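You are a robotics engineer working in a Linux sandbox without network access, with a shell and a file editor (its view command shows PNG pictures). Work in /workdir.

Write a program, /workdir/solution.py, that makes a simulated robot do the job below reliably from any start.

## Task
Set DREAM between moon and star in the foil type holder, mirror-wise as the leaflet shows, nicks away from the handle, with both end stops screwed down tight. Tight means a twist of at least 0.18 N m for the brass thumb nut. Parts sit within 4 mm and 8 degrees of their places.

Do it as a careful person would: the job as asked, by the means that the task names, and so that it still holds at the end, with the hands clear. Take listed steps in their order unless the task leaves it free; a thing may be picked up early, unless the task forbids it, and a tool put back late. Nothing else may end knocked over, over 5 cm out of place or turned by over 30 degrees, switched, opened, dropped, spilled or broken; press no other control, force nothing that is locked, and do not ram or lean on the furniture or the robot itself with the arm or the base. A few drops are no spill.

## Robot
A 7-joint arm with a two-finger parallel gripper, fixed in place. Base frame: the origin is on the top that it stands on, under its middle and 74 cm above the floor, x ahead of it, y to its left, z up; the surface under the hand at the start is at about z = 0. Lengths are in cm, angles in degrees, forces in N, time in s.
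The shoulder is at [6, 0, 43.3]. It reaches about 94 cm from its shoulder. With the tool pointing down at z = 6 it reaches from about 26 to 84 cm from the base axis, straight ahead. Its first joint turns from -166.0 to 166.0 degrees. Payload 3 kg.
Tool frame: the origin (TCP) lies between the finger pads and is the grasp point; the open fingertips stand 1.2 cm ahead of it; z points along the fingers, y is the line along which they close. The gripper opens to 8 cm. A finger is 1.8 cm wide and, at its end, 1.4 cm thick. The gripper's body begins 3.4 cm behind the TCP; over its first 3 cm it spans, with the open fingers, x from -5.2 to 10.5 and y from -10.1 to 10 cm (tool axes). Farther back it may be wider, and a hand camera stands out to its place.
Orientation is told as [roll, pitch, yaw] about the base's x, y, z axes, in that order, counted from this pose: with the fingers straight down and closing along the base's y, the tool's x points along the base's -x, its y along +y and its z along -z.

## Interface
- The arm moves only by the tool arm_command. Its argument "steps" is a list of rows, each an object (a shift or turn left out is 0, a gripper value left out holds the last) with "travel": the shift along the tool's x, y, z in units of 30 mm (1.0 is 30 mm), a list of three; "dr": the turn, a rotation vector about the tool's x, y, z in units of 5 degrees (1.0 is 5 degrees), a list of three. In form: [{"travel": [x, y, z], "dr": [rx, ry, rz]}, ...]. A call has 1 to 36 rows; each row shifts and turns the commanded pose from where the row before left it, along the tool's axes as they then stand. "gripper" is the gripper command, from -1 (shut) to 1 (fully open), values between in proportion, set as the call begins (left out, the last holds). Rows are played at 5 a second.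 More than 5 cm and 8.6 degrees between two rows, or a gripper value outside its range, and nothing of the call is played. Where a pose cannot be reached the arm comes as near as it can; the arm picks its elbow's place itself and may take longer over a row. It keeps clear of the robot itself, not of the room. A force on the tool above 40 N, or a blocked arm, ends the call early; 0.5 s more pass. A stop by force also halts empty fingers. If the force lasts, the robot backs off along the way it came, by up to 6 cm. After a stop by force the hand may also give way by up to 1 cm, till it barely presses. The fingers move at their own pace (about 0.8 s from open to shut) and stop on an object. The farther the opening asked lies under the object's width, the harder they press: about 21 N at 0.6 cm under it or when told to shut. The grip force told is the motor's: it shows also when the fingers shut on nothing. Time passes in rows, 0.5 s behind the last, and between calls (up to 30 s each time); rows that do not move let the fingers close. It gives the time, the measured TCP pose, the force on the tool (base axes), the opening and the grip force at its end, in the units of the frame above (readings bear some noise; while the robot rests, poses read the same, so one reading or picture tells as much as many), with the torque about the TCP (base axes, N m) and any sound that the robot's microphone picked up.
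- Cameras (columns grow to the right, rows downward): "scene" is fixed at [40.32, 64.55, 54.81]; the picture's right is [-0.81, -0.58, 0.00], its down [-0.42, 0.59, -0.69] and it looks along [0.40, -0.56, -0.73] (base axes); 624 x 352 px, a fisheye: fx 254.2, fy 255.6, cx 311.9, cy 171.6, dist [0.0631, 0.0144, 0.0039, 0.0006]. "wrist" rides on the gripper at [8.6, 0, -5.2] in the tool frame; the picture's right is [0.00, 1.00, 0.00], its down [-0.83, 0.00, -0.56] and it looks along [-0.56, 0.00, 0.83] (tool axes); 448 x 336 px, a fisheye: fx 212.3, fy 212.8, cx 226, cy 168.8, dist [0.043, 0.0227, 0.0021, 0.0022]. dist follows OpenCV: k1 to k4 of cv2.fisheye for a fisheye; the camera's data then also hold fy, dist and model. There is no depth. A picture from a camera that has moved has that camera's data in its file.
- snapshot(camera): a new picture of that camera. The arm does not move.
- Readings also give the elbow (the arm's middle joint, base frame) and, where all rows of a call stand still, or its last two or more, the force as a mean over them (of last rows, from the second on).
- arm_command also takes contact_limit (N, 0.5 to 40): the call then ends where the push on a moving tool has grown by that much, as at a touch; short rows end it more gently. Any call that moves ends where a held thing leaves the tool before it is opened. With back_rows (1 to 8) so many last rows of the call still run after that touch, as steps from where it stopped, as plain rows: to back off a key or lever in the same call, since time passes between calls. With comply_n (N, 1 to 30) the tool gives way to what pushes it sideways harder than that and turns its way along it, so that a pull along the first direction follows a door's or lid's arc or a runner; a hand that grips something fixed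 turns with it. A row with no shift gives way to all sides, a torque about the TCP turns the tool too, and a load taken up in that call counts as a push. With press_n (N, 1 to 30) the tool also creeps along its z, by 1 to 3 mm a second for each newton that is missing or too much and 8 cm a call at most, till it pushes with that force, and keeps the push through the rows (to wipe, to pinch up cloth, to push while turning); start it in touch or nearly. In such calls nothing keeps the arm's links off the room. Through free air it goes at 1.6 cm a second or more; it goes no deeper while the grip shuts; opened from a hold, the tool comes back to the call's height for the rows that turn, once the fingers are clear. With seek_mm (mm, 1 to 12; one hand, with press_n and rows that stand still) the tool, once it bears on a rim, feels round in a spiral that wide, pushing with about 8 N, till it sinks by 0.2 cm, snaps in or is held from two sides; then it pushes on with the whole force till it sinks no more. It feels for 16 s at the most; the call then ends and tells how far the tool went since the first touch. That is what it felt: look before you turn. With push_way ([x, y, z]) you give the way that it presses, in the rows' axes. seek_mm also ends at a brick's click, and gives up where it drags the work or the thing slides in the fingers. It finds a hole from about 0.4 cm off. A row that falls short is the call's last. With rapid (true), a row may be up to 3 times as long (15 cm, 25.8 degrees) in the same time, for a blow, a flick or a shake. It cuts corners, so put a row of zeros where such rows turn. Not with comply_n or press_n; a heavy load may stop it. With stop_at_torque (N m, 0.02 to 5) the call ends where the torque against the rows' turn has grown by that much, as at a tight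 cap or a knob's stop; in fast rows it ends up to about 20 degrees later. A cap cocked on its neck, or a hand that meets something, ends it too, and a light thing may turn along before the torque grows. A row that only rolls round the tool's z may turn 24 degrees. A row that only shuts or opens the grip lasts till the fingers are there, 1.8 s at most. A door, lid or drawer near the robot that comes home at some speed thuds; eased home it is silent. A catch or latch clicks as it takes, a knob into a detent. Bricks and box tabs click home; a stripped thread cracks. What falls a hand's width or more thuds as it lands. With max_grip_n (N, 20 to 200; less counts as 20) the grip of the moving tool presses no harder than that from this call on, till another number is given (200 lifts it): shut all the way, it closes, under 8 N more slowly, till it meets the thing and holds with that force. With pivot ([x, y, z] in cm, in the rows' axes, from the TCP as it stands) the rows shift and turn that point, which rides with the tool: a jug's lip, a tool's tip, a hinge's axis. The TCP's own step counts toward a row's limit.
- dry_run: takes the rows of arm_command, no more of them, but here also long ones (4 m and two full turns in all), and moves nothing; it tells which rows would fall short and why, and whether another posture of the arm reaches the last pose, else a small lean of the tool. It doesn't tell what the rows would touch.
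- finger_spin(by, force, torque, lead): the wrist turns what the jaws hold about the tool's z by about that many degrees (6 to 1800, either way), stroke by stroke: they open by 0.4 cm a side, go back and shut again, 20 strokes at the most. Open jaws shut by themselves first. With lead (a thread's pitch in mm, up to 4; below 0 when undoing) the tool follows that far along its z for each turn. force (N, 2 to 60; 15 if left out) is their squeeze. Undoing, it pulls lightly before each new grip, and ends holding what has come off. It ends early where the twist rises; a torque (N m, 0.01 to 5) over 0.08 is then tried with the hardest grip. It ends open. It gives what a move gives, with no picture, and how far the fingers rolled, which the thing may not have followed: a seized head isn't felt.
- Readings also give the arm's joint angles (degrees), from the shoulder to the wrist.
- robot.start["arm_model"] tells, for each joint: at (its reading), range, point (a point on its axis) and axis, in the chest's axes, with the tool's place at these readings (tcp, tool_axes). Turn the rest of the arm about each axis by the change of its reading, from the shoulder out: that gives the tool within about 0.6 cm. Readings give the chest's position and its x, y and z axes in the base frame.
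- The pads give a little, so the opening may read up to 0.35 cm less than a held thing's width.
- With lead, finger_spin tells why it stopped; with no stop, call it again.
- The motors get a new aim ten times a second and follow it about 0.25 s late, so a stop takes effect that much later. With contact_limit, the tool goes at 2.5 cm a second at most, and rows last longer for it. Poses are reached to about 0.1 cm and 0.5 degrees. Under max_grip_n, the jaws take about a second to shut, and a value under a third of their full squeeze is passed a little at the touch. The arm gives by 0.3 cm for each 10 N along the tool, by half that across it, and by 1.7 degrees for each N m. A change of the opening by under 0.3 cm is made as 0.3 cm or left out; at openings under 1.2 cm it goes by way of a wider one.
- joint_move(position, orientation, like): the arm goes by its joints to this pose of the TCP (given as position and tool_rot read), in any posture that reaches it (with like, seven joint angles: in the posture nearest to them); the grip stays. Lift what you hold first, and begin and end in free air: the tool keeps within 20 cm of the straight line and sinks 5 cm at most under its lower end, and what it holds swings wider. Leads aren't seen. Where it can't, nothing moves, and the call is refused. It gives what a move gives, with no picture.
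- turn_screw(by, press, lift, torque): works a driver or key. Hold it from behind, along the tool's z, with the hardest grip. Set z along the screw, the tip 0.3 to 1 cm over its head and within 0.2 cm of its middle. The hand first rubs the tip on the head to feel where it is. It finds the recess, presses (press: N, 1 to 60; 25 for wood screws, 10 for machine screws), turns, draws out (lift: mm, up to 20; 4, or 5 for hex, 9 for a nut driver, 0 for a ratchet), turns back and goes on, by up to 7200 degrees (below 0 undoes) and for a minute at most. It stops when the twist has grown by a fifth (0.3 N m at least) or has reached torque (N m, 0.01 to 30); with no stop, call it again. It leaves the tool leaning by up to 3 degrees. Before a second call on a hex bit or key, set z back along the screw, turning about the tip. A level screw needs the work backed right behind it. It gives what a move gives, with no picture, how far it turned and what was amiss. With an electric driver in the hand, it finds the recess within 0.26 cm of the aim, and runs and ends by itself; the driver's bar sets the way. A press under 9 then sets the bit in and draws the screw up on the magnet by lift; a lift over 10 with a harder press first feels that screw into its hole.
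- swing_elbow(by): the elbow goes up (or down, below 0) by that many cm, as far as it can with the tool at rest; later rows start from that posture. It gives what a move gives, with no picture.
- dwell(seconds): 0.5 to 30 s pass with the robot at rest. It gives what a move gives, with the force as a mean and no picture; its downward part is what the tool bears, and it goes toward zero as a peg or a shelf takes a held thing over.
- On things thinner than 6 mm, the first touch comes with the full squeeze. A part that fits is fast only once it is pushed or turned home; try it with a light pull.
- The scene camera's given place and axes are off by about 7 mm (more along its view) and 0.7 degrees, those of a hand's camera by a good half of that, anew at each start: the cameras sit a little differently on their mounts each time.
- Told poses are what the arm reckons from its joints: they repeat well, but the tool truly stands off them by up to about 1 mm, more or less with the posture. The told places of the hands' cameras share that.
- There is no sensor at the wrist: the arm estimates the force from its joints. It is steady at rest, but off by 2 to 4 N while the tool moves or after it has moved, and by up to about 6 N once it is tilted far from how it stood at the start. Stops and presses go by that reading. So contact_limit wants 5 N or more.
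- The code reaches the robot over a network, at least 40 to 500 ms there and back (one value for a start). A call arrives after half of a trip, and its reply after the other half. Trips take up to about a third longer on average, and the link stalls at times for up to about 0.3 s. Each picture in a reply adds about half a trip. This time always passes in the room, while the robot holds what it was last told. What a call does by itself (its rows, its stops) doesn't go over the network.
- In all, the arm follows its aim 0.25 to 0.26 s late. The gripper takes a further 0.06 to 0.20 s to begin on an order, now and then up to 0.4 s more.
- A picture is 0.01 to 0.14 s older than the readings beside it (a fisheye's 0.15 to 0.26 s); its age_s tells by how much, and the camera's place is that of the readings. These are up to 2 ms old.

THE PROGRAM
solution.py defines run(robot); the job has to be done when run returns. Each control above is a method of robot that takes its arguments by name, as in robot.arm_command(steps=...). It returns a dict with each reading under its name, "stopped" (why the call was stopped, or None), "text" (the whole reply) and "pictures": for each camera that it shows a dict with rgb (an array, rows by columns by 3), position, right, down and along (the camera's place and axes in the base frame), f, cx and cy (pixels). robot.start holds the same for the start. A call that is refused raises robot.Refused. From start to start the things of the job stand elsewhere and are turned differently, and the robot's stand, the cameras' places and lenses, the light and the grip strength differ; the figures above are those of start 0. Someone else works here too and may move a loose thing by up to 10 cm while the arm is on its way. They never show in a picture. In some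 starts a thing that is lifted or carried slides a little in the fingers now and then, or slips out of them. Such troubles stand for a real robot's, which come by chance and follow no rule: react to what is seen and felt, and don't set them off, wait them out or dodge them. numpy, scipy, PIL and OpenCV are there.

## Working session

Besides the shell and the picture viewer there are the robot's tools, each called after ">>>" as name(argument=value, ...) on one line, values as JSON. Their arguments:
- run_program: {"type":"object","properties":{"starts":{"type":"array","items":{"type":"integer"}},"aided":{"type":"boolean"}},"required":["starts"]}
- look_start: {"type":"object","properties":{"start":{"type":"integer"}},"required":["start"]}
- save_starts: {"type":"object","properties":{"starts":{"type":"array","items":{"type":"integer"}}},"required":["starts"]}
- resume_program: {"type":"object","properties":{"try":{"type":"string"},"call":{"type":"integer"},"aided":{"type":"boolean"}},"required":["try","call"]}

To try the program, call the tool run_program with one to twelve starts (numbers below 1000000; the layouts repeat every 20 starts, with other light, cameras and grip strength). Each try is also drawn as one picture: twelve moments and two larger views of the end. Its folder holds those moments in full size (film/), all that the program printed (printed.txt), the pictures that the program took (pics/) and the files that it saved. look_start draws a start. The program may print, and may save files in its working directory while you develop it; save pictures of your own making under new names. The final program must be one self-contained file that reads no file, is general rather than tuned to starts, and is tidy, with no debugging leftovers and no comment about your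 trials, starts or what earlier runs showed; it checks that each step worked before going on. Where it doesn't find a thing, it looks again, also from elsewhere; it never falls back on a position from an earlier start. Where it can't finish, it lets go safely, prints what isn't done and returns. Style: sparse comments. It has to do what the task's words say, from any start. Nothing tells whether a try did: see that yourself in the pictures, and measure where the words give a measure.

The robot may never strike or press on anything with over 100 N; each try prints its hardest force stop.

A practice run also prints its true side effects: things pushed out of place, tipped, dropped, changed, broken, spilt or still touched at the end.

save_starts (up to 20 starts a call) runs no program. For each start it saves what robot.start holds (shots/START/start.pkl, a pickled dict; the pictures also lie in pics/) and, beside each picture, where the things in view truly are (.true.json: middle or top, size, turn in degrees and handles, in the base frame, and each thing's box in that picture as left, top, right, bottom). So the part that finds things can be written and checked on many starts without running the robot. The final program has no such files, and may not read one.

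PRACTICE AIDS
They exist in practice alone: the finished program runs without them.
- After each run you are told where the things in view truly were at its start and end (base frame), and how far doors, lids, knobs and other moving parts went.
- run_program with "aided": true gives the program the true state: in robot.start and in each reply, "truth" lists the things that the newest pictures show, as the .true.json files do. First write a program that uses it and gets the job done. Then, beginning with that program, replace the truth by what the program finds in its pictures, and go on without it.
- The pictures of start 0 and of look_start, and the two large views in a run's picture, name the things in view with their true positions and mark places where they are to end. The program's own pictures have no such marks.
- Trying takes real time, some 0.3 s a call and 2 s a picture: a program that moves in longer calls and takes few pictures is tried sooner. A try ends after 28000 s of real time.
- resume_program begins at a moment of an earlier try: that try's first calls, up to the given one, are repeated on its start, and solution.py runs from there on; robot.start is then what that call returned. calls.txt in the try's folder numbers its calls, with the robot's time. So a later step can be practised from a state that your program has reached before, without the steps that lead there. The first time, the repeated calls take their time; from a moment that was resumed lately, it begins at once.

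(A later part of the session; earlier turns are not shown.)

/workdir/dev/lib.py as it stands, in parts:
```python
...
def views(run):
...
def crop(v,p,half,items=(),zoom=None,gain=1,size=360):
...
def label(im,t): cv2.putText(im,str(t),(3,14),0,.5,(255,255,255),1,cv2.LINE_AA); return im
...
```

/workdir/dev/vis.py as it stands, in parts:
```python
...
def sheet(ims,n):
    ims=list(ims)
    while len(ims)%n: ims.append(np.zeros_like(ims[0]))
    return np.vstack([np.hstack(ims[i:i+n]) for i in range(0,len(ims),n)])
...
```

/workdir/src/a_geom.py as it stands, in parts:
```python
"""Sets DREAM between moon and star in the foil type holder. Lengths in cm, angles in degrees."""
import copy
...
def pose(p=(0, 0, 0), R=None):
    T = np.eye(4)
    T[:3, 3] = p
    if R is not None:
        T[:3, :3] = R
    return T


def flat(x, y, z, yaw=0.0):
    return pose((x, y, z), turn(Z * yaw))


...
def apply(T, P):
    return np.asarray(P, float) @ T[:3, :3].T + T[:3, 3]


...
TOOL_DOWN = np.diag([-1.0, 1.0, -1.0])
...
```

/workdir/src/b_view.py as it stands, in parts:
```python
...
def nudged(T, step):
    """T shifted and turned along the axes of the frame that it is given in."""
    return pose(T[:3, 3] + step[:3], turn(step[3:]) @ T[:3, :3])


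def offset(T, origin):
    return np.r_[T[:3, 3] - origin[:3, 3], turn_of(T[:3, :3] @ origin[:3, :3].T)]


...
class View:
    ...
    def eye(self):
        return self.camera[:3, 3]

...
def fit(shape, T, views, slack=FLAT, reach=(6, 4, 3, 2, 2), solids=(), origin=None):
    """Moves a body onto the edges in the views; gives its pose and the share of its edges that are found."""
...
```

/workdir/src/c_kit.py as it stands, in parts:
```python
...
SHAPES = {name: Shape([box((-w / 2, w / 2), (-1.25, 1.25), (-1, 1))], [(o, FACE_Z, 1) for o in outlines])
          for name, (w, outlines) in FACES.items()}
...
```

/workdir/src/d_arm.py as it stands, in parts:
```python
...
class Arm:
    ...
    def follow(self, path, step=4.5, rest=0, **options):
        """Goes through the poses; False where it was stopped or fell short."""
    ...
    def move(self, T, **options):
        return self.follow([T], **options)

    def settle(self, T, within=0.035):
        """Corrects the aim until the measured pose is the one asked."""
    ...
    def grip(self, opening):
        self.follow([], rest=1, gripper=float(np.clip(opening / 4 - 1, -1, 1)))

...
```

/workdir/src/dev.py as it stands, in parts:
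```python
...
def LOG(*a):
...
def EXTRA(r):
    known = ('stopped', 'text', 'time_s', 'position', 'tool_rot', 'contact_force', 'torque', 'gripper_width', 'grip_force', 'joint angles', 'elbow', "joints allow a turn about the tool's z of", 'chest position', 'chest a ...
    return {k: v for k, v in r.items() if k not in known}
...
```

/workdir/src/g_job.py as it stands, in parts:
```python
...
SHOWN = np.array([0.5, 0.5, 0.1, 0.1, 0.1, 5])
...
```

```bash
cd /workdir && cat dev/lib.py dev/t8.py dev/both.sh build.py; ls runs; ls dev
```

```text
import sys,glob,pickle; sys.path.insert(0,'/workdir/dev')
from vis import sheet, shots
import cv2, numpy as np
np.set_printoptions(precision=2,suppress=True,linewidth=200)
for f in sorted(glob.glob('/workdir/src/[a-w]_*.py')): exec(compile(open(f).read(),f,'exec'))
def LOG(*a): pass
def tool_of(s): return pose(s['position'], Rotation.from_euler('xyz', s['tool_rot'], degrees=True).as_matrix() @ TOOL_DOWN)
def views(run):
    lens=Lens(); V=[]; truth={}
    for s in shots(run):
        v=View(s['pic'],tool_of(s),s['gripper_width'],lens); v.tag=s['tag']; v.truth=s['truth']; v.call=s['call']; v.opening=s['gripper_width']; V.append(v)
        for t in s['truth'] or []:
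            if 'yaw' in t and 'size' in t and 'centre' in t:
                k=[k for k in truth if k[0]==t['name'] and norm(np.array(truth[k]['centre'])-t['centre'])<1.5]
                truth[k[0] if k else (t['name'],len(truth))]=t
    return V,list(truth.values()),lens
def crop(v,p,half,items=(),zoom=None,gain=1,size=360):
    c=np.round(v.project(np.array(p,float))).astype(int); zoom=size/(2*half)
    M=np.array([[zoom,0,(half-c[0])*zoom],[0,zoom,(half-c[1])*zoom]])
    im=cv2.warpAffine(v.rgb[...,::-1],M,(size,size),flags=cv2.INTER_CUBIC)
    if gain!=1: im=(255*(im/255.)**(1/gain)).astype(np.uint8)
    im=np.ascontiguousarray(im)
    for it in items:
        P,D,_=it[0].edges(it[1],v.eye)
        for q in v.project(P)@M[:,:2].T+M[:,2]: cv2.circle(im,tuple(int(x) for x in np.round(np.clip(q,-1e4,1e4)*8)),8,it[2] if len(it)>2 else (0,255,0),-1,cv2.LINE_AA,3)
    return im
def label(im,t): cv2.putText(im,str(t),(3,14),0,.5,(255,255,255),1,cv2.LINE_AA); return im
FULL=['006_start3','007_start18','007_start19']+['008_start%d'%n for n in (21,5,29,12,34,36,37)]
FAR=['007_start%d'%n for n in (1,5,9,10,11,12,13,14,16,17)]
def kind_of(n):
    for k,q in (('holder','holder'),('type board','board'),('end stop','stop'),('thumb nut','nut'),('star orn','star'),('moon orn','moon'),('type leaflet','leaflet')):
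        if k in n: return q
    if 'brass letter' in n: return n[-1].upper()
def true_pose(t):
    k=kind_of(t['name']); T=flat(*t['centre'][:2],t['foot_top_z'][0]+{'stop':1.3,'holder':0,'board':0,'leaflet':0}.get(k,1),t['yaw'])
    if t['tilt']>20: T[2,3]=t['centre'][2]
    return T@pose((0,-3.88,0)) if k=='holder' else T
# which first grasp does the planner choose for every part of every layout (true poses)?
import lib,time,re,ast
from lib import *
lay={}
for l in open('/workdir/tab.txt'):
    if l.startswith('=='): cur=lay.setdefault(int(l.split()[1]),[]); continue
    m=re.match(r'\s+(.*?)\s+(\(.*\)) (\[.*\]) (\S+) (\S+)',l)
    if m and kind_of(m[1]):
        c,s=ast.literal_eval(m[2]),ast.literal_eval(m[3]); cur.append(dict(name=m[1],centre=c,yaw=float(m[4]),tilt=float(m[5]),foot_top_z=[1.2 if c[2]-s[2]/2>.6 else 0]))
class A: T=from_polar(np.array([45,45,20,0,0,0.]))
for n in list(lay)[int(sys.argv[1])::2]:
    j=Job.__new__(Job); j.arm=A; j.scene=Scene(); j.held=None; t0=time.time()
    j.scene.things=[Thing(kind_of(t['name']),true_pose(t)) for t in lay[n] if t['tilt']<20]
    if not j.scene.holder: print(n,'no holder'); continue
    o=f'{n}:'
    for p in j.scene.parts:
        if p.kind in 'KLP': continue
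        S=[flat(0,0,0,y)@flat(11,0,2.1) for y in (0,180)]
        seat=type_seats().get(p.kind,min(S,key=lambda s:norm((j.scene.holder.T@s)[:3,3]-p.place)))
        pl=next(j.plans(p,seat),None)
        if pl is None: o+=f' {p.kind}:NONE{p.place[:2]}'; continue
        d=j.fits_seat(p,pl[0],seat)
        if not d or pl[0].lean: o+=f' {p.kind}:{"" if d else "relay"}{pl[0].lean}'
    print(o,next(j.free_spots())[:2],'%.0fs'%(time.time()-t0),flush=True)
cd /workdir/dev; export OMP_NUM_THREADS=1; python3 $1 0 > o0.txt 2>&1 & python3 $1 1 > o1.txt 2>&1; wait; cat o0.txt o1.txt
python3 -c "
from vis import *
ims=sum([pickle.load(open(f'ims{i}.pkl','rb')) for i in (0,1)],[])
if ims: cv2.imwrite('/workdir/v/a.png',sheet(ims[:48],${2:-8}))"
import sys,re,glob
args=sys.argv[1:]
final='final' in args
files=[a for a in args if a!='final'] or [f[4:-3] for f in sorted(glob.glob('src/[a-w]_*.py'))]
if files[0]=='+': files=[f[4:-3] for f in sorted(glob.glob('src/[a-w]_*.py'))]+files[1:]
if not final: files.insert(1,'dev')
t=''.join(open(f'src/{f}.py').read() for f in files)
if final: t=''.join(l for l in t.splitlines(True) if not l.rstrip().endswith('#D'))
open('solution.py','w').write(t); compile(t,'solution.py','exec'); print(len(t.splitlines()),'lines')
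002_start1
003_start0
004_start7
005_start7
006_start3
006_start5
007_start1
007_start10
007_start11
007_start12
007_start13
007_start14
007_start16
007_start17
007_start18
007_start19
007_start5
007_start9
008_start12
008_start21
008_start29
008_start34
008_start36
008_start37
008_start5
009_start2
base0.py
both.sh
cal0.pkl
cal1.pkl
dims.py
dims2.py
fing.pkl
gl.py
glyph.pkl
ims0.pkl
ims1.pkl
lib.py
o0.txt
o1.txt
t1.py
t2.py
t3.py
t4.py
t5.py
t6.py
t7.py
t8.py
vis.py
```

```bash
cd /workdir && awk '/^==/{printf "\n%s",$2} /holder|board|leaflet/{sub(/^ +/,""); split($0,a,"("); split(a[2],b,")"); n=split($0,c," "); printf " | %s (%s) %s", substr(a[1],1,12), b[1], c[n-1]}' tab.txt | sed 's/foil type ho/H/; s/type leaflet/L/; s/type board */B/g; s/, [0-9.]*)/)/g'; echo; ls runs/009_start2 runs/009_start2/film
```

```text
0 | first type b (3.2, 32.2) -3.0 | H (33.0, 30.0) 0.0 | foil type le (33.0, 60.0) 0.0
1 | first type b (-12.5, 32.0) 15.0 | H (18.0, 30.0) 0.0 | foil type le (17.1, 59.0) 1.0
2 | H (33.0, 30.0) 0.0 | second type  (69.0, 29.1) 5.0
3 | H (28.0, 30.0) 0.0 | foil type le (32.1, 58.2) 3.0 | second type  (58.3, 31.3) 0.0
4 | H (18.0, 30.0) 0.0 | foil type le (13.7, 58.9) 2.0 | second type  (49.0, 33.0) 0.0
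5 | H (-1.4, 33.9) 45.0 | foil type le (-21.0, 53.6) 45.0 | second type  (20.0, 56.0) 47.0
6 | first type b (-5.8, 30.0) -7.0 | H (28.0, 30.0) 0.0 | foil type le (27.1, 56.9) 1.0
7 | first type b (12.4, 30.9) -5.0 | H (43.0, 30.0) 0.0 | foil type le (41.9, 60.1) 1.0
8 | H (33.0, 30.0) 0.0
9 | H (33.0, 30.0) 0.0
10 | H (23.0, 30.0) 0.0 | second type  (55.3, 31.7) -5.0
11 | H (28.0, 30.0) 0.0 | second type  (59.0, 29.1) 6.0
12 | H (33.0, 30.0) 0.0 | foil type le (28.7, 56.6) -3.0 | second type  (65.3, 32.8) -8.0
13 | H (28.0, 30.0) 0.0 | foil type le (24.5, 60.5) 0.0 | second type  (60.1, 33.4) 10.0
14 | H (27.8, 26.6) -115.0 | foil type le (29.5, 58.6) -4.0
15 | H (28.0, 30.0) 0.0 | second type  (59.0, 33.0) 0.0
16 | H (33.0, 30.0) 0.0 | foil type le (34.2, 58.4) 2.0
17 | first type b (10.2, 31.2) -7.0 | H (43.0, 30.0) 0.0 | foil type le (42.7, 57.5) 4.0
18 | H (43.0, 30.0) 0.0
19 | H (28.0, 30.0) 0.0
runs/009_start2:
calls.txt
film
film.png
log.txt
pics
printed.txt
shots.pkl
solution.py

runs/009_start2/film:
00_0s.png
01_24s.png
02_53s.png
03_73s.png
04_101s.png
05_133s.png
06_171s.png
07_422s.png
08_607s.png
09_779s.png
10_959s.png
11_1157s.png
```

View /workdir/runs/009_start2/film.png

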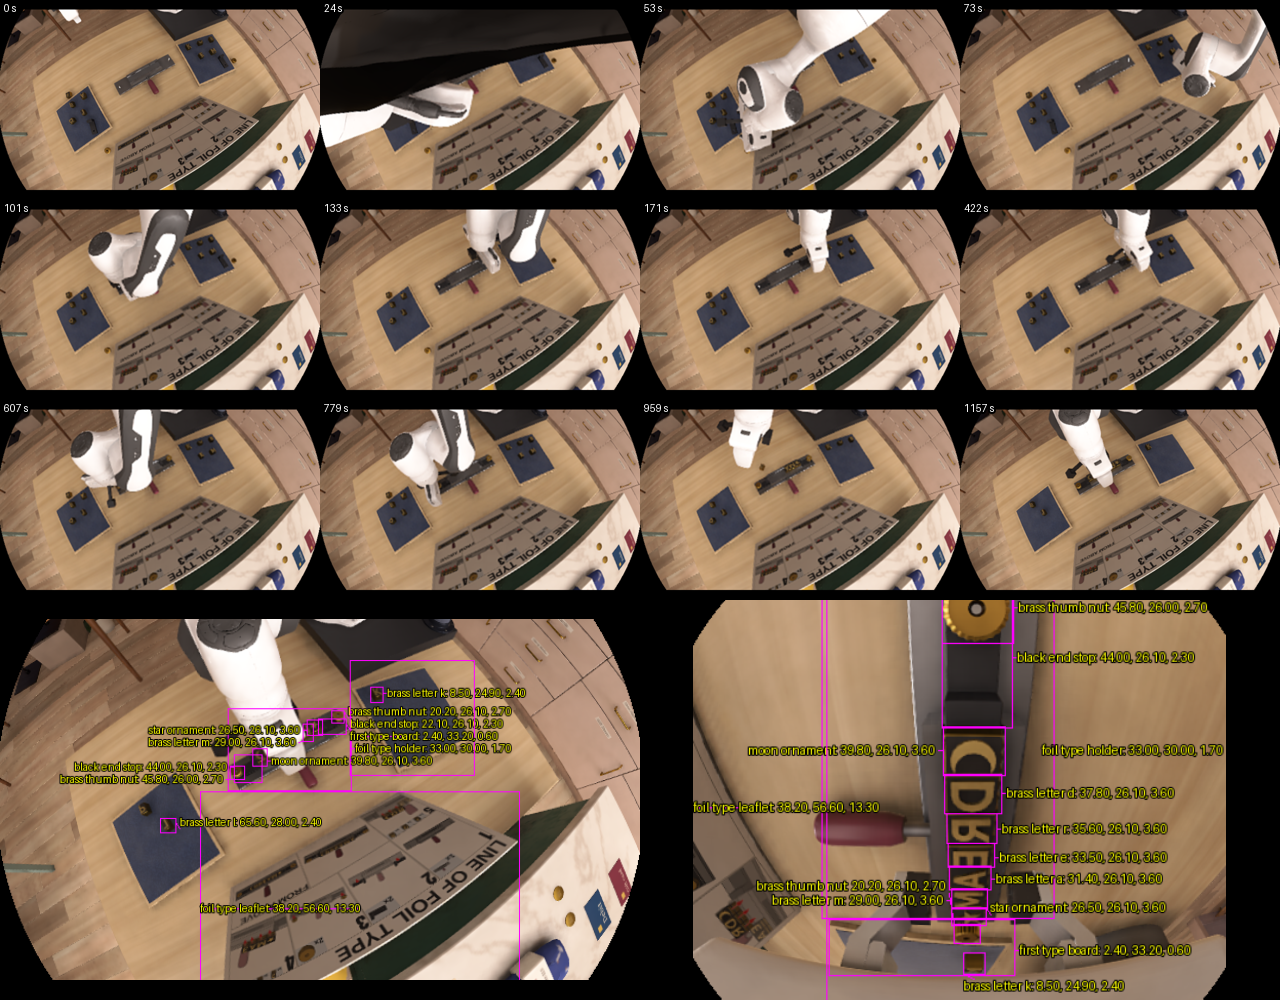

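```bash
cd /workdir && grep -v '  mv \|  id \|  thing' runs/009_start2/log.txt | cut -c1-190 | sed -n 1,140p | grep -v "^[a-z]"
```

```text
32|2 board? 0.73 0.61 <[68.86,29.37,-0.0] yaw 4.7 up [0.0,0.0,1.0]>
32|2 board? 0.68 0.59 <[2.22,33.49,-0.0] yaw 173.0 up [0.0,0.0,1.0]>
32|2 board? 0.08 0.05 <[-16.76,7.8,-0.0] yaw 22.2 up [-0.0,-0.0,1.0]>
32|3 holder? 0.78 0.70 <[32.94,26.51,-0.0] yaw -0.2 up [0.0,-0.0,1.0]>
32|6 leaflet? 0.63 0.19 <[38.55,56.81,-0.0] yaw -0.3 up [-0.0,-0.0,1.0]>
47|23 mount [-0.33,-0.04,-0.56,-0.17,-0.25,-0.17]
47|23 take stop <[64.66,35.62,2.5] yaw 78.6 up [-0.0,-0.0,1.0]> close [0.0,1.0,0.0] lean 0 [-1.9,0.0,0.2] 3.90
55|23   confirm stop 1.83 [0.02,0.04,0.02,0.19,-0.05,1.4]
66|24   hold 0.77 0.79 [-0.08,0.0,0.0,-0.06,-0.2,-0.07] [-0.11,0.01,0.03,-0.2,-0.39,-0.0]
66|24   holder 0.70 [0.07,-0.08,0.02,-0.03,-0.05,-0.02]
69|24   hold 0.52 0.42 [-0.04,0.0,0.0,0.02,-0.04,-0.15] [0.53,-0.01,-0.24,0.63,1.3,-0.56]
72|24   holder 0.71 [0.1,0.02,0.03,-0.01,0.0,-0.19]
72|24   confirm stop 0.77 [-0.22,0.01,-0.0,-0.0,-0.0,-0.31]
72|24 SEATED stop [0.07,0.02,0.15,0.06,-0.38,0.11] 103.30
72|24 take stop <[-2.81,39.9,2.5] yaw 86.3 up [0.0,-0.0,1.0]> close [-0.0,-1.0,-0.0] lean 0 [-1.9,0.0,0.2] 3.90
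81|24   confirm stop 1.79 [-0.04,-0.04,-0.08,0.01,0.0,-0.32]
96|25   hold 0.65 0.73 [-0.1,0.01,-0.01,-0.0,0.41,0.05] [-0.07,0.02,-0.07,-0.02,1.1,-0.07]
96|25   holder 0.80 [-0.08,-0.04,-0.09,-0.02,-0.09,-0.09]
100|25   blocked [0.02,0.01,0.13,0.06,0.26,0.13]
101|25   hold 0.57 0.63 [0.01,0.01,-0.01,-0.03,0.37,-0.02] [0.04,0.01,-0.06,-0.26,1.01,-0.22]
104|25   holder 0.75 [-0.03,-0.02,0.09,-0.01,0.01,0.13]
104|25   confirm stop 0.86 [0.01,0.02,-0.0,-0.0,-0.0,0.02]
104|25 SEATED stop [0.02,0.01,0.19,0.09,0.63,0.15] 146.00
104|25 take nut <[-9.24,42.03,1.0] yaw -11.5 up [-0.0,0.0,1.0]> close [0.0,-1.0,0.0] lean 0 [0.0,0.0,0.85] 3.96
106|25 TROUBLE the arm stopped on its way (stopped in row 24: the arm was blocked (arm near the robot's body); the commanded pose is now the measured one)
106|26 take nut <[-9.24,42.03,1.0] yaw -11.5 up [-0.0,0.0,1.0]> close [0.0,-1.0,0.0] lean 0 [0.0,0.0,0.85] 3.96
114|26   confirm nut 1.71 [-0.12,0.07,-0.14,-0.0,-0.0,-2.46]
122|27   hold 0.70 0.77 [0.01,-0.01,-0.01,0.05,-0.18,0.01] [0.1,-0.02,-0.1,0.68,0.82,0.04]
122|27   holder 0.85 [-0.19,0.12,-0.07,0.01,-0.0,0.36]
123|27 NUT OVER 123 <[20.16,26.1,3.18] yaw -14.9 up [0.01,-0.0,-1.0]>
126|27 time_s: 233.7
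128|27 {'stops so far': 1, 'fingers rolled': 420.0, 'strokes': 7} <[20.31,26.0,4.54] yaw 3.4 up [0.0,-0.01,-1.0]> 296.20
130|27 {'stops so far': 1, 'fingers rolled': 420.0, 'strokes': 7} <[20.39,26.03,4.34] yaw 2.7 up [0.0,-0.01,-1.0]> 358.70
132|27 {'stops so far': 1, 'fingers rolled': 420.0, 'strokes': 7} <[20.36,26.01,4.14] yaw 2.0 up [0.0,-0.0,-1.0]> 421.90
134|27 {'stops so far': 1, 'fingers rolled': 420.0, 'strokes': 7} <[20.31,26.0,3.89] yaw 1.2 up [-0.01,-0.0,-1.0]> 483.30
136|27 {'stops so far': 1, 'fingers rolled': 82.0, 'strokes': 3} the twist at the wrist rose to the torque asked for <[20.39,25.99,3.77] yaw 32.1 up [-0.01,-0.01,-1.0]> 512.80
140|27   holder 0.74 [0.04,-0.27,-0.06,0.05,-0.01,-0.32]
140|27   confirm nut 1.43 [0.05,0.3,-0.0,0.0,-0.0,-18.49]
140|27 SEATED nut [0.26,0.24,0.59,-1.77,0.13,-166.49] 515.50
140|28 take nut <[63.38,47.51,1.0] yaw 0.6 up [0.0,0.0,1.0]> close [0.0,-1.0,0.0] lean 0 [0.0,0.0,0.85] 3.96
144|28   confirm nut 1.69 [-0.04,-0.04,-0.05,0.01,-0.03,-1.68]
156|28   hold 0.86 0.87 [-0.06,0.0,0.0,0.06,-0.18,0.0] [-0.1,0.01,0.04,0.51,-0.33,0.02]
156|28   holder 0.53 [0.13,0.13,0.02,-0.0,-0.01,0.47]
160|28 NUT OVER 160 <[45.99,26.01,3.23] yaw -134.7 up [-0.0,-0.0,-1.0]>
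163|28 time_s: 606.9
165|28 {'stops so far': 1, 'fingers rolled': 676.0, 'strokes': 6} <[45.83,25.92,4.89] yaw 167.5 up [0.0,0.01,-1.0]> 671.70
167|28 {'stops so far': 1, 'fingers rolled': 710.0, 'strokes': 7} <[46.4,25.87,4.81] yaw 177.0 up [0.01,0.02,-1.0]> 732.50
169|28 {'stops so far': 1, 'fingers rolled': 28.0, 'strokes': 2} the twist at the wrist rose to the torque asked for <[46.29,26.03,4.64] yaw -157.2 up [0.0,0.01,-1.0]> 753.40
171|28 {'stops so far': 1, 'fingers rolled': 23.0, 'strokes': 2} the twist at the wrist rose to the torque asked for <[46.46,25.79,4.62] yaw 171.5 up [0.01,0.0,-1.0]> 767.40
173|28 {'stops so far': 1, 'fingers rolled': 2.0, 'strokes': 2} the twist at the wrist rose to the torque asked for <[46.55,25.76,4.61] yaw 167.3 up [0.01,-0.0,-1.0]> 779.50
177|29   holder 0.80 [0.06,-0.09,-0.03,0.04,-0.01,-0.52]
177|29   confirm nut 0.37 [-0.0,-0.0,-0.0,-0.0,-0.0,-0.45]
177|29 SEATED nut [0.58,-0.28,1.38,-0.9,0.09,167.03] 782.20
177|29 take star <[70.6,15.38,1.0] yaw 171.4 up [-0.0,0.0,1.0]> close [1.0,0.0,0.0] lean -20 [0.0,0.5,1.36] 3.80
181|29   confirm star 2.00 [-0.09,-0.07,-0.04,-0.01,0.0,0.32]
187|29 set down <[45.2,9.84,1.04] yaw -90.0 up [0.0,0.0,1.0]>
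190|29   hold 0.49 0.81 [0.1,-0.01,0.01,0.04,0.23,-0.1] [0.25,-0.02,-0.04,-0.08,4.55,-0.08]
195|29   confirm star 1.57 [-0.27,0.05,-0.0,0.0,-0.0,0.53]
195|29 take star <[45.17,9.89,1.0] yaw -89.5 up [-0.0,-0.0,1.0]> close [-0.0,-1.0,-0.0] lean 0 [0.0,0.0,1.2] 3.90
199|30   confirm star 2.03 [0.17,-0.01,-0.03,-0.01,-0.01,-0.11]
206|30   hold 0.46 0.80 [-0.06,-0.0,0.02,-0.09,0.05,0.06] [0.24,-0.0,-0.07,-0.2,-1.04,0.24]
206|30   holder 0.66 [-0.3,0.06,0.06,0.02,-0.0,0.2]
209|30   blocked [0.26,-0.13,1.44,0.26,0.12,0.13]
210|30 set down <[44.95,9.94,1.04] yaw -0.0 up [0.0,0.0,1.0]>
213|30   hold 0.73 0.83 [-0.11,-0.0,0.01,0.07,-0.17,-0.03] [-0.17,-0.01,0.08,0.42,-0.43,-0.09]
218|30   confirm star 2.17 [0.04,0.06,-0.0,-0.0,-0.0,1.41]
218|30 take star <[44.89,10.1,1.0] yaw 1.4 up [-0.0,0.0,1.0]> close [-0.0,-1.0,-0.0] lean 0 [0.0,0.0,1.2] 3.90
222|30   confirm star 2.18 [-0.03,0.0,-0.04,0.0,-0.02,0.21]
232|31   hold 0.77 0.79 [0.06,-0.0,0.0,0.08,-0.36,-0.09] [0.11,-0.01,-0.03,0.09,-0.95,-0.08]
232|31   holder 0.69 [-0.08,-0.02,0.0,0.02,-0.01,-0.1]
235|31   blocked [0.32,0.07,0.14,-0.29,-0.34,-0.14]
241|31   holder 0.65 [0.09,0.01,0.02,0.03,-0.06,-0.02]
241|31   confirm star 2.24 [-0.09,-0.0,0.0,-0.0,0.0,-0.11]
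241|31 SEATED star [0.23,0.04,0.18,-0.09,-0.54,-0.15] 857.10
241|31 take M <[-0.95,32.91,2.2] yaw 176.1 up [-0.0,-0.0,1.0]> close [0.0,1.0,0.0] lean 0 [0.0,0.0,1.2] 3.90
245|31   confirm M 2.40 [-0.02,-0.08,-0.03,-0.0,0.02,0.07]
254|31   hold 0.65 0.89 [-0.17,0.01,0.02,0.02,0.15,0.08] [-0.23,0.02,0.12,0.16,0.16,0.33]
254|31   holder 0.83 [0.31,0.01,-0.06,-0.02,-0.01,-0.29]
265|32   holder 0.79 [0.02,0.0,0.05,-0.02,-0.02,-0.02]
265|32   confirm M 2.38 [-0.03,-0.01,0.0,0.0,-0.0,0.48]
265|32 SEATED M [0.04,0.02,0.15,0.08,-0.38,0.53] 888.10
265|32 take A <[62.79,20.94,2.2] yaw -0.9 up [0.0,0.0,1.0]> close [0.0,1.0,0.0] lean 0 [0.0,0.0,1.2] 3.90
269|32   confirm A 2.31 [-0.04,-0.11,-0.04,-0.02,0.01,-0.31]
277|32   hold 0.64 0.88 [-0.11,0.02,0.02,0.12,-0.18,-0.05] [-0.19,0.03,0.12,0.37,-0.19,0.21]
277|32   holder 0.82 [-0.04,0.01,-0.07,0.0,-0.03,0.07]
286|32   holder 0.77 [-0.01,0.02,0.02,-0.04,-0.03,-0.02]
286|32   confirm A 2.33 [-0.13,-0.01,-0.0,-0.0,0.0,0.02]
286|32 SEATED A [-0.04,0.02,0.17,0.36,-0.18,0.05] 913.70
286|33 take E <[5.96,32.05,2.2] yaw -1.7 up [-0.0,-0.0,1.0]> close [1.0,0.0,0.0] lean 0 [0.0,0.0,0.75] 3.20
291|33   confirm E 2.29 [-0.01,-0.09,-0.05,-0.04,0.0,0.24]
297|33 set down <[45.14,9.89,1.04] yaw -90.0 up [0.0,0.0,1.0]>
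300|33   hold 0.44 0.76 [-0.13,-0.01,0.02,-0.09,0.38,0.11] [-0.17,-0.01,0.14,-0.12,0.28,0.14]
305|33   confirm E 1.69 [0.09,0.09,-0.0,-0.0,-0.0,-0.81]
305|33 take E <[45.06,9.96,1.0] yaw -90.8 up [-0.0,0.0,1.0]> close [-0.0,-1.0,-0.0] lean 0 [0.0,0.0,1.2] 3.90
309|34   confirm E 1.76 [0.09,0.1,-0.05,0.01,-0.0,0.56]
315|34 TROUBLE the arm stopped on its way (stopped in row 8: the held thing left the tool; the commanded pose is now the measured one)
337|42 take E <[40.73,17.71,1.0] yaw -49.0 up [0.0,0.0,1.0]> close [0.0,1.0,0.0] lean 0 [0.0,0.0,1.2] 3.90
341|42   confirm E 1.99 [0.03,-0.09,-0.02,-0.01,-0.01,0.73]
349|42   hold 0.62 0.81 [-0.07,0.02,0.01,0.05,-0.14,0.03] [-0.15,0.03,0.11,0.35,0.12,-0.05]
349|42   holder 0.79 [0.0,-0.01,0.01,-0.01,0.01,-0.09]
360|42   holder 0.74 [-0.05,0.02,0.05,-0.04,-0.0,0.01]
360|42   confirm E 2.29 [-0.1,-0.01,-0.0,0.0,-0.0,0.07]
360|42 SEATED E [-0.06,-0.02,0.1,-0.07,-0.06,0.06] 1020.20
360|42 take moon <[1.71,25.84,2.2] yaw 81.5 up [-0.0,-0.0,1.0]> close [0.0,1.0,0.0] lean 20 [0.5,0.0,1.36] 3.90
364|43   confirm moon 2.25 [-0.02,-0.09,-0.0,0.0,-0.0,-0.01]
371|43   hold 0.78 0.89 [-0.12,0.0,0.02,0.05,-0.31,-0.04] [-0.19,0.01,0.11,0.19,-0.68,0.04]
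371|43   holder 0.78 [-0.13,0.04,0.05,-0.04,0.01,0.08]
377|43   holder 0.75 [0.01,-0.01,0.05,-0.05,0.01,0.07]
377|43   confirm moon 2.28 [-0.18,0.01,-0.0,-0.0,0.0,-0.11]
377|43 SEATED moon [-0.13,-0.02,0.03,0.06,-0.26,0.09] 1042.40
377|43 take D <[72.68,28.49,2.2] yaw -78.4 up [0.0,-0.0,1.0]> close [-0.0,-1.0,-0.0] lean 0 [0.0,0.0,1.2] 3.90
381|43   confirm D 2.34 [0.03,-0.06,-0.0,0.01,0.0,-0.88]
```

```bash
cd /workdir
grep '  mv ' runs/009_start2/log.txt | awk -F'|' '($1>=56 && $1<=71) || ($1>=97 && $1<=100) || ($1>=255 && $1<=264)' | cut -c1-170; sed -n '/^126|/,/^128|/p' runs/009_start2/log.txt | cut -c1-200 | head -20
```

```text
56|23   mv 1 [64.34,33.79,5.72] [0.01,0.02,0.02] [0.0, -0.2, 80.1] F [-0.2,-1.1,0.8] w 3.85
57|23   mv 1 [64.34,33.79,2.72] [0.05,0.01,-0.02] [0.0, -0.3, 80.1] F [-0.6,-0.2,1.6] w 3.85 {'contact_limit': 9}
58|23   mv 1 [64.34,33.79,2.72] [0.05,0.02,-0.02] [0.0, -0.2, 80.1] F [-0.38,-0.02,1.72] w 2.54 {'gripper': -1.0}
59|24   mv 4 [64.34,33.79,7.22] [-0.02,-0.03,-0.06] [0.0, -0.2, 80.1] F [0.3,-0.8,-1.0] w 2.54
61|24   mv 13 [42.31,26.11,5.89] [-0.03,-0.03,0.02] [-0.1, 0.1, -0.2] F [0.0,-1.32,-0.27] w 2.54
64|24   mv 4 [49.31,26.1,6.39] [0.01,-0.03,-0.01] [-0.1, 0.1, -0.2] F [0.08,-0.89,-0.77] w 2.54
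66|24   mv 2 [42.31,26.11,5.89] [-0.01,-0.02,0.04] [-0.1, 0.1, -0.2] F [-0.2,-1.5,-0.3] w 2.54
67|24   mv 2 [42.3,26.02,4.72] [0.01,-0.0,-0.02] [-0.1, 0.1, -0.2] F [0.7,-0.5,0.2] w 2.54
68|24   mv 14 [42.3,26.02,2.37] [0.02,0.02,0.1] [0.0, -0.2, -0.2] F [-0.27,-0.88,2.88] w 2.54 {'contact_limit': 7}
70|24   mv 1 [42.3,26.02,2.37] [-0.01,0.01,-0.02] [-0.1, 0.4, -0.2] F [0.47,-1.02,1.42] w 3.44 {'gripper': -0.15000000000000002}
71|24   mv 5 [42.3,26.02,6.87] [0.0,-0.0,-0.01] [-0.1, 0.4, -0.2] F [-0.18,-1.3,0.75] w 3.44
97|25   mv 2 [24.06,26.07,4.64] [0.02,-0.09,0.09] [-0.1, -0.3, -0.3] F [0.8,-0.1,-0.6] w 2.54
98|25   mv 2 [24.04,26.15,4.56] [-0.01,-0.09,0.07] [-0.1, -0.3, -0.3] F [-0.1,-0.5,-1.1] w 2.54
99|25   mv 2 [24.06,26.16,4.57] [-0.02,-0.09,0.06] [-0.1, -0.3, -0.3] F [-0.2,-0.4,-1.0] w 2.54
100|25   mv 14 [24.06,26.16,2.22] [0.02,-0.08,0.2] [0.0, -0.3, -0.2] F [-0.6,-1.7,0.9] w 2.54 {'contact_limit': 7} stopped in row 13: the force on the tool changed by as 
255|31   mv 2 [29.35,25.96,7.07] [-0.03,-0.02,0.04] [0.3, -0.7, 0.1] F [-0.2,0.3,0.5] w 2.49 {'stops so far': 1}
256|31   mv 2 [29.37,25.97,7.04] [0.0,0.06,0.03] [0.3, -0.7, 0.1] F [0.1,-0.1,0.0] w 2.49 {'stops so far': 1}
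257|31   mv 2 [29.35,25.92,7.04] [-0.03,0.0,-0.0] [0.3, -0.7, 0.1] F [0.4,-0.3,0.5] w 2.49 {'stops so far': 1}
258|31   mv 2 [29.37,25.95,7.07] [-0.06,-0.03,0.04] [0.3, -0.7, 0.1] F [0.6,-0.3,0.5] w 2.49 {'stops so far': 1}
259|31   mv 8 [29.05,25.96,4.47] [0.07,0.01,0.11] [0.4, -0.7, 0.0] F [4.3,-1.1,2.9] w 2.49 {'contact_limit': 8} {'stops so far': 1}
260|31   mv 2 [28.99,25.95,4.38] [0.13,0.02,0.2] [0.4, -0.7, 0.0] F [4.0,-1.5,3.0] w 2.49 {'stops so far': 1}
261|31   mv 2 [28.93,25.95,4.3] [0.18,0.03,0.28] [0.3, -0.7, 0.0] F [6.4,-3.3,6.4] w 2.49 {'stops so far': 1}
262|31   mv 2 [28.88,25.93,4.21] [0.23,0.05,0.37] [0.3, -0.8, -0.1] F [7.3,-2.0,9.0] w 2.49 {'stops so far': 1}
263|31   mv 1 [28.88,25.93,4.21] [0.24,0.04,0.36] [0.3, -0.8, -0.1] F [0.04,-1.48,2.68] w 3.39 {'gripper': -0.15000000000000002} {'stops so far': 1}
264|31   mv 5 [28.88,25.93,8.71] [0.07,-0.01,0.08] [0.6, -0.3, -0.1] F [-0.58,-1.43,1.53] w 3.39 {'stops so far': 1}
126|27 time_s: 233.7
position: [20.34, 26.01, 4.8]
tool_rot: [0.2, 0.0, -175.8]
contact_force: [-0.4, -0.7, 1.2]
mean force: [-0.43, -0.7, 1.15]
torque: [0.0, -0.04, 0.02]
gripper_width: 3.88
grip_force: 0.0
joint angles: [74.0, 36.8, -19.3, 160.4, -37.0, -19.0, -90.6]
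elbow: [15.6, 23.43, 64.0]
chest position: [0.01, -0.0, 43.31]
chest axes: [[1.0, 0.0, 0.0], [0.0, 1.0, 0.0], [0.0, 0.0, 1.0]]
stops so far: 1
fingers rolled: 400.0
strokes: 7 <[20.34,26.01,4.8] yaw 4.2 up [0.0,-0.0,-1.0]> 233.70
128|27 {'stops so far': 1, 'fingers rolled': 420.0, 'strokes': 7} <[20.31,26.0,4.54] yaw 3.4 up [0.0,-0.01,-1.0]> 296.20
```

```bash
cd /workdir/dev && cat dims2.py | head -60; cat > t9.py <<'E'
from lib import *
V,tr,lens=views('009_start2'); lens.fix=nudged(np.eye(4),np.array([-0.33,-0.04,-0.56,-0.17,-0.25,-0.17]))
by={v.call:v for v in V}; print(sorted(by))
H=flat(33,26.12,0)
ims=[]
for c in (62,65,69,72,206,232):
    v=by[c]; T,f=fit(SHAPES['holder'],H,[v],SHOWN*(1,1,3,1,1,1)); print(c,offset(T,H),f)
    ims.append(label(crop(v,apply(v.tool,[1,0,3]) if c!=65 else (44,26,2),80,[(SHAPES['holder'],T)],gain=1.5,size=480),c))
cv2.imwrite('../v/a.png',sheet(ims,3))
E
python3 t9.py
```

```text
from lib import *
from dims import holder,board,stop,P
import sys
WID=dict(star=2.4,m=2.6,a=2.3,e=1.8,r=2.0,d=2.2,moon=1.9,k=2.0,l=1.6,p=1.8)
P.update({'w_'+k:v/2 for k,v in WID.items()}); P.update(td=1.25,th=2.15,nr=1.3,nh=1.85,nc=.7,ncr=.7,hx=1.9,hr=.32,nhr=.3)
def stop(p): return Shape([box((-p['a'],p['a']),(-p['b'],p['b']),(0,p['ft'])),box((-p['a'],p['up']-p['a']),(-p['b'],p['b']),(p['ft'],p['sh'])),drum(p['hx'],0,p['hr'],(p['ft']-.2,p['ft']+.012))])
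def nut(p): return Shape([drum(0,0,p['nr'],(p['nc'],p['nh'])),drum(0,0,p['ncr'],(0,p['nc'])),drum(0,0,p['nhr'],(1.985,2.0))])
def typ(k): return lambda p: Shape([box((-p['w_'+k],p['w_'+k]),(-p['td'],p['td']),(0,p['th']))])
TY={k:typ(k) for k in WID}
K=list(P); LENS=float(sys.argv[1])
D={}
class O: pass
for r in FULL:
    V,tr,lens=views(r); th=[]
    for t in tr:
        T=flat(*t['centre'][:2],t['foot_top_z'][0],t['yaw']); n=t['name']
        if t['tilt']>1: continue
        if 'holder' in n: k=holder; T=T@pose((0,-3.9,0))
        elif 'type board' in n: k=board
        elif 'end stop' in n: k=stop
        elif 'thumb nut' in n: k=nut
        elif 'brass letter' in n: k=TY[n[-1]]
        elif 'ornament' in n and n[:4] in TY: k=TY[n[:4]]
        else: continue
        vs=[v for v in V if v.tag!='fing' and norm(v.eye-T[:3,3])<(50 if k in (holder,board) else 24) and v.sees(np.array([T[:3,3]+Z]))[0]]
        o=O(); o.__dict__.update(T=T,T0=T,k=k,shape=k(P),views=vs,slack=FLAT,n=n); th.append(o)
    for v in V: v.scene={t:[s.moved(t.T) for s in t.shape.solids] for t in th if t.k is not board}
    adjust(lens,[t for t in th if t.k in (holder,board,stop)],(8,6,4,3)); adjust(lens,th,(3,2))
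    D[r]=(V,th,lens,np.zeros(4))
from functools import lru_cache
for it in range(7):
    SH={}
    for k in [holder,board,stop,nut,*TY.values()]:
        s0=k(P); SH[k]=(s0,[])
        for j,q in enumerate(K):
            s1=k({**P,q:P[q]+1e-5})
            if any(np.abs(a.T-b.T).max()+np.abs(a.half-b.half).max()>0 for a,b in zip(s0.solids,s1.solids)): SH[k][1].append((j,s1))
    nd=len(K); AD=np.eye(nd)/.3**2; bD=np.zeros(nd); keep={}; rr=3 if it<3 else 2; rms=[]
    for r,(V,th,lens,lp) in D.items():
        pr=np.r_[np.zeros(nd),1/np.square(np.concatenate([np.array([.02,3,3,.02])*LENS+1e-6,MOUNT_PLAY]+[t.slack for t in th]))]
        A=np.diag(pr); b=-pr*np.concatenate([np.zeros(nd),lp,offset(lens.fix,np.eye(4))]+[offset(t.T,t.T0) for t in th])
        for v in V:
            terms=[]
            for i,t in enumerate(th):
                if v not in t.views: continue
                t.shape=SH[t.k][0]
                e,su,sh,bb,bc=edge_errors(v,t.shape,t.T,rr,v.others(t))
                P0,D0=t.shape.edges(t.T,v.eye); seen=v.sees(P0,v.others(t))
                J=np.zeros((len(e),len(pr))); o=nd+4
                J[:,o:o+6]=bc; J[:,o+6+6*i:o+12+6*i]=bb
                for j,s1 in SH[t.k][1]:
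                    P1,_=s1.edges(t.T,v.eye)
                    if P1.shape==P0.shape and np.abs(P1-P0).max()<1e-3: J[:,j]=(((P1-P0)/1e-5)[seen]*bb[:,:3]).sum(1)
                uv=v.project(P0[seen]); al=unit(v.project(P0[seen]+.01*D0[seen])-uv); ac=al[:,::-1]*(1,-1)
                J[:,nd]=((uv-v.middle)*ac).sum(1); J[:,nd+1:nd+3]=ac; J[:,nd+3]=J[:,nd]*(((uv-v.middle)/v.focal)**2).sum(1)
                w=su*sh/(1+(e/(.3*rr))**2); terms.append((e,w,J,bc)); rms.append((w@e**2,w.sum()))
            if terms:
                H,g=normal_equations(*map(np.concatenate,zip(*terms))); A+=H; b+=g
        Ai=inv(A[nd:,nd:]); AD+=A[:nd,:nd]-A[:nd,nd:]@Ai@A[nd:,:nd]; bD+=b[:nd]-A[:nd,nd:]@Ai@b[nd:]; keep[r]=(Ai,A[nd:,:nd],b[nd:])
    dd=np.linalg.solve(AD,bD)
[5, 8, 11, 14, 17, 20, 23, 26, 29, 32, 35, 38, 41, 44, 47, 51, 54, 62, 65, 69, 72, 77, 80, 92, 95, 101, 104, 110, 113, 122, 125, 127, 129, 131, 133, 135, 137, 140, 144, 152, 155, 162, 164, 166, 168, 170, 172, 174, 177, 181, 190, 195, 199, 206, 213, 218, 222, 232, 241, 245, 254, 265, 269, 277, 286, 291, 300, 305, 309, 319, 322, 325, 328, 331, 334, 337, 341, 349, 360, 364, 371, 377, 381, 391, 402, 406, 416, 419, 422, 425, 429, 436, 441, 445, 453, 464]
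62 [ 0.31 -0.08 -0.02  0.02 -0.02 -0.06] 0.6092321914474399
65 [ 0.18 -0.02 -0.   -0.01 -0.04 -0.26] 0.686178641128119
69 [ 0.19 -0.06  0.12  0.01  0.03 -0.15] 0.7252431255092894
72 [ 0.25 -0.03  0.13 -0.02  0.03 -0.42] 0.6660192539092248
206 [ 0.15 -0.11  0.09 -0.01  0.03 -0.02] 0.6187786080413891
232 [ 0.09 -0.07  0.07 -0.02 -0.    0.25] 0.45332128209474765
```

View /workdir/v/a.png

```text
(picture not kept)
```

```bash
cd /workdir && cat > src/x_nut.py <<'E'


def run(robot):
    arm = Arm(robot)
    def rd(tag):
        r = arm.reply
        LOG(tag, r['tool_rot'][2], 'tq', np.array(r['torque']), 'F', arm.force, 'w', arm.opening, r['grip_force'], arm.T[:3, 3], r['stopped'], {k: v for k, v in EXTRA(r).items() if k != 'stops so far'})
    def roll(a, step=2.0, rest=3, **k):
        n = int(np.ceil(abs(a) / step))
        arm.follow([arm.aim @ flat(0, 0, 0, a * (i + 1) / n) for i in range(n)], rest=rest, **k)
    def truth():
        for t in robot.snapshot(camera='wrist')['truth']:
            if 'nut' in t['name'] and t['centre'][2] > 2: LOG(t)
    truth()
    T = flat(20.2, 26.1, 3.5, 175) @ pose(R=TOOL_DOWN)
    arm.move(T, rest=2); arm.settle(T); rd('open')
    roll(5); rd('open+5'); roll(-5); rd('open-5'); roll(3); rd('open+3')
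    arm.grip(0); roll(0.01); rd('shut')
    for i in range(14):
        roll(3); rd('T')
    arm.grip(3.3); roll(0.01); rd('open')
    truth()
    for k in range(2):
        roll(-55, 8); roll(4); rd('back')
        arm.grip(0); roll(0.01); rd('shut')
        for i in range(5):
            roll(10); rd('T')
        arm.grip(3.3); roll(0.01); rd('open')
    truth()
E
python3 build.py a_geom d_arm x_nut
```

```text
377 lines
```

>>> resume_program(try="009_start2", call=137, aided=true)

```text
start 2: the program ran to its end; ended at 593 s after 50 calls; force stops 0; side effects: none; picture: runs/010_start2/film.png
truly, at the start (base frame, cm): foil type holder middle [33.0, 30.0, 1.7], turned 0.0 degrees; star ornament middle [70.5, 15.5, 1.2], turned 172.0 degrees; brass letter m middle [-1.2, 32.8, 2.4], turned 176.0 degrees; brass letter a middle [62.7, 21.0, 2.4], turned -1.0 degrees; brass letter e middle [5.8, 32.0, 2.4], turned -1.0 degrees; brass letter r middle [-5.4, 26.6, 2.4], turned -13.0 degrees; brass letter d middle [72.6, 28.6, 2.4], turned -79.0 degrees; moon ornament middle [1.5, 25.8, 2.4], turned 80.0 degrees; black end stop middle [-3.1, 39.8, 2.5], turned 86.0 degrees; black end stop middle [64.5, 35.7, 2.5], turned 80.0 degrees; brass thumb nut middle [-9.5, 42.0, 1.0], turned 93.0 degrees; brass thumb nut middle [63.2, 47.6, 1.0], turned 126.0 degrees; brass letter p middle [69.7, 21.6, 2.4], turned 2.0 degrees; brass letter l middle [65.6, 28.0, 2.4], turned -172.0 degrees; second type board middle [69.0, 29.1, 0.6], turned 5.0 degrees
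truly, at the end (base frame, cm): foil type holder middle [33.0, 30.0, 1.7], turned 0.0 degrees; star ornament middle [70.5, 15.5, 1.2], turned 172.0 degrees; brass letter m middle [-1.2, 32.8, 2.4], turned 176.0 degrees; brass letter a middle [62.7, 21.0, 2.4], turned -1.0 degrees; brass letter e middle [5.8, 32.0, 2.4], turned -1.0 degrees; brass letter r middle [-5.4, 26.6, 2.4], turned -13.0 degrees; brass letter d middle [72.6, 28.6, 2.4], turned -79.0 degrees; moon ornament middle [1.5, 25.8, 2.4], turned 80.0 degrees; black end stop middle [22.1, 26.1, 2.3], turned 180.0 degrees; black end stop middle [44.0, 26.1, 2.3], turned 0.0 degrees; brass thumb nut middle [20.3, 26.1, 2.7], turned 69.0 degrees; brass thumb nut middle [63.2, 47.6, 1.0], turned 126.0 degrees; brass letter k middle [8.5, 24.9, 2.4], turned -7.0 degrees; first type board middle [2.4, 33.2, 0.6], turned -7.0 degrees; foil type leaflet middle [38.2, 56.6, 13.3], turned -1.0 degrees
```

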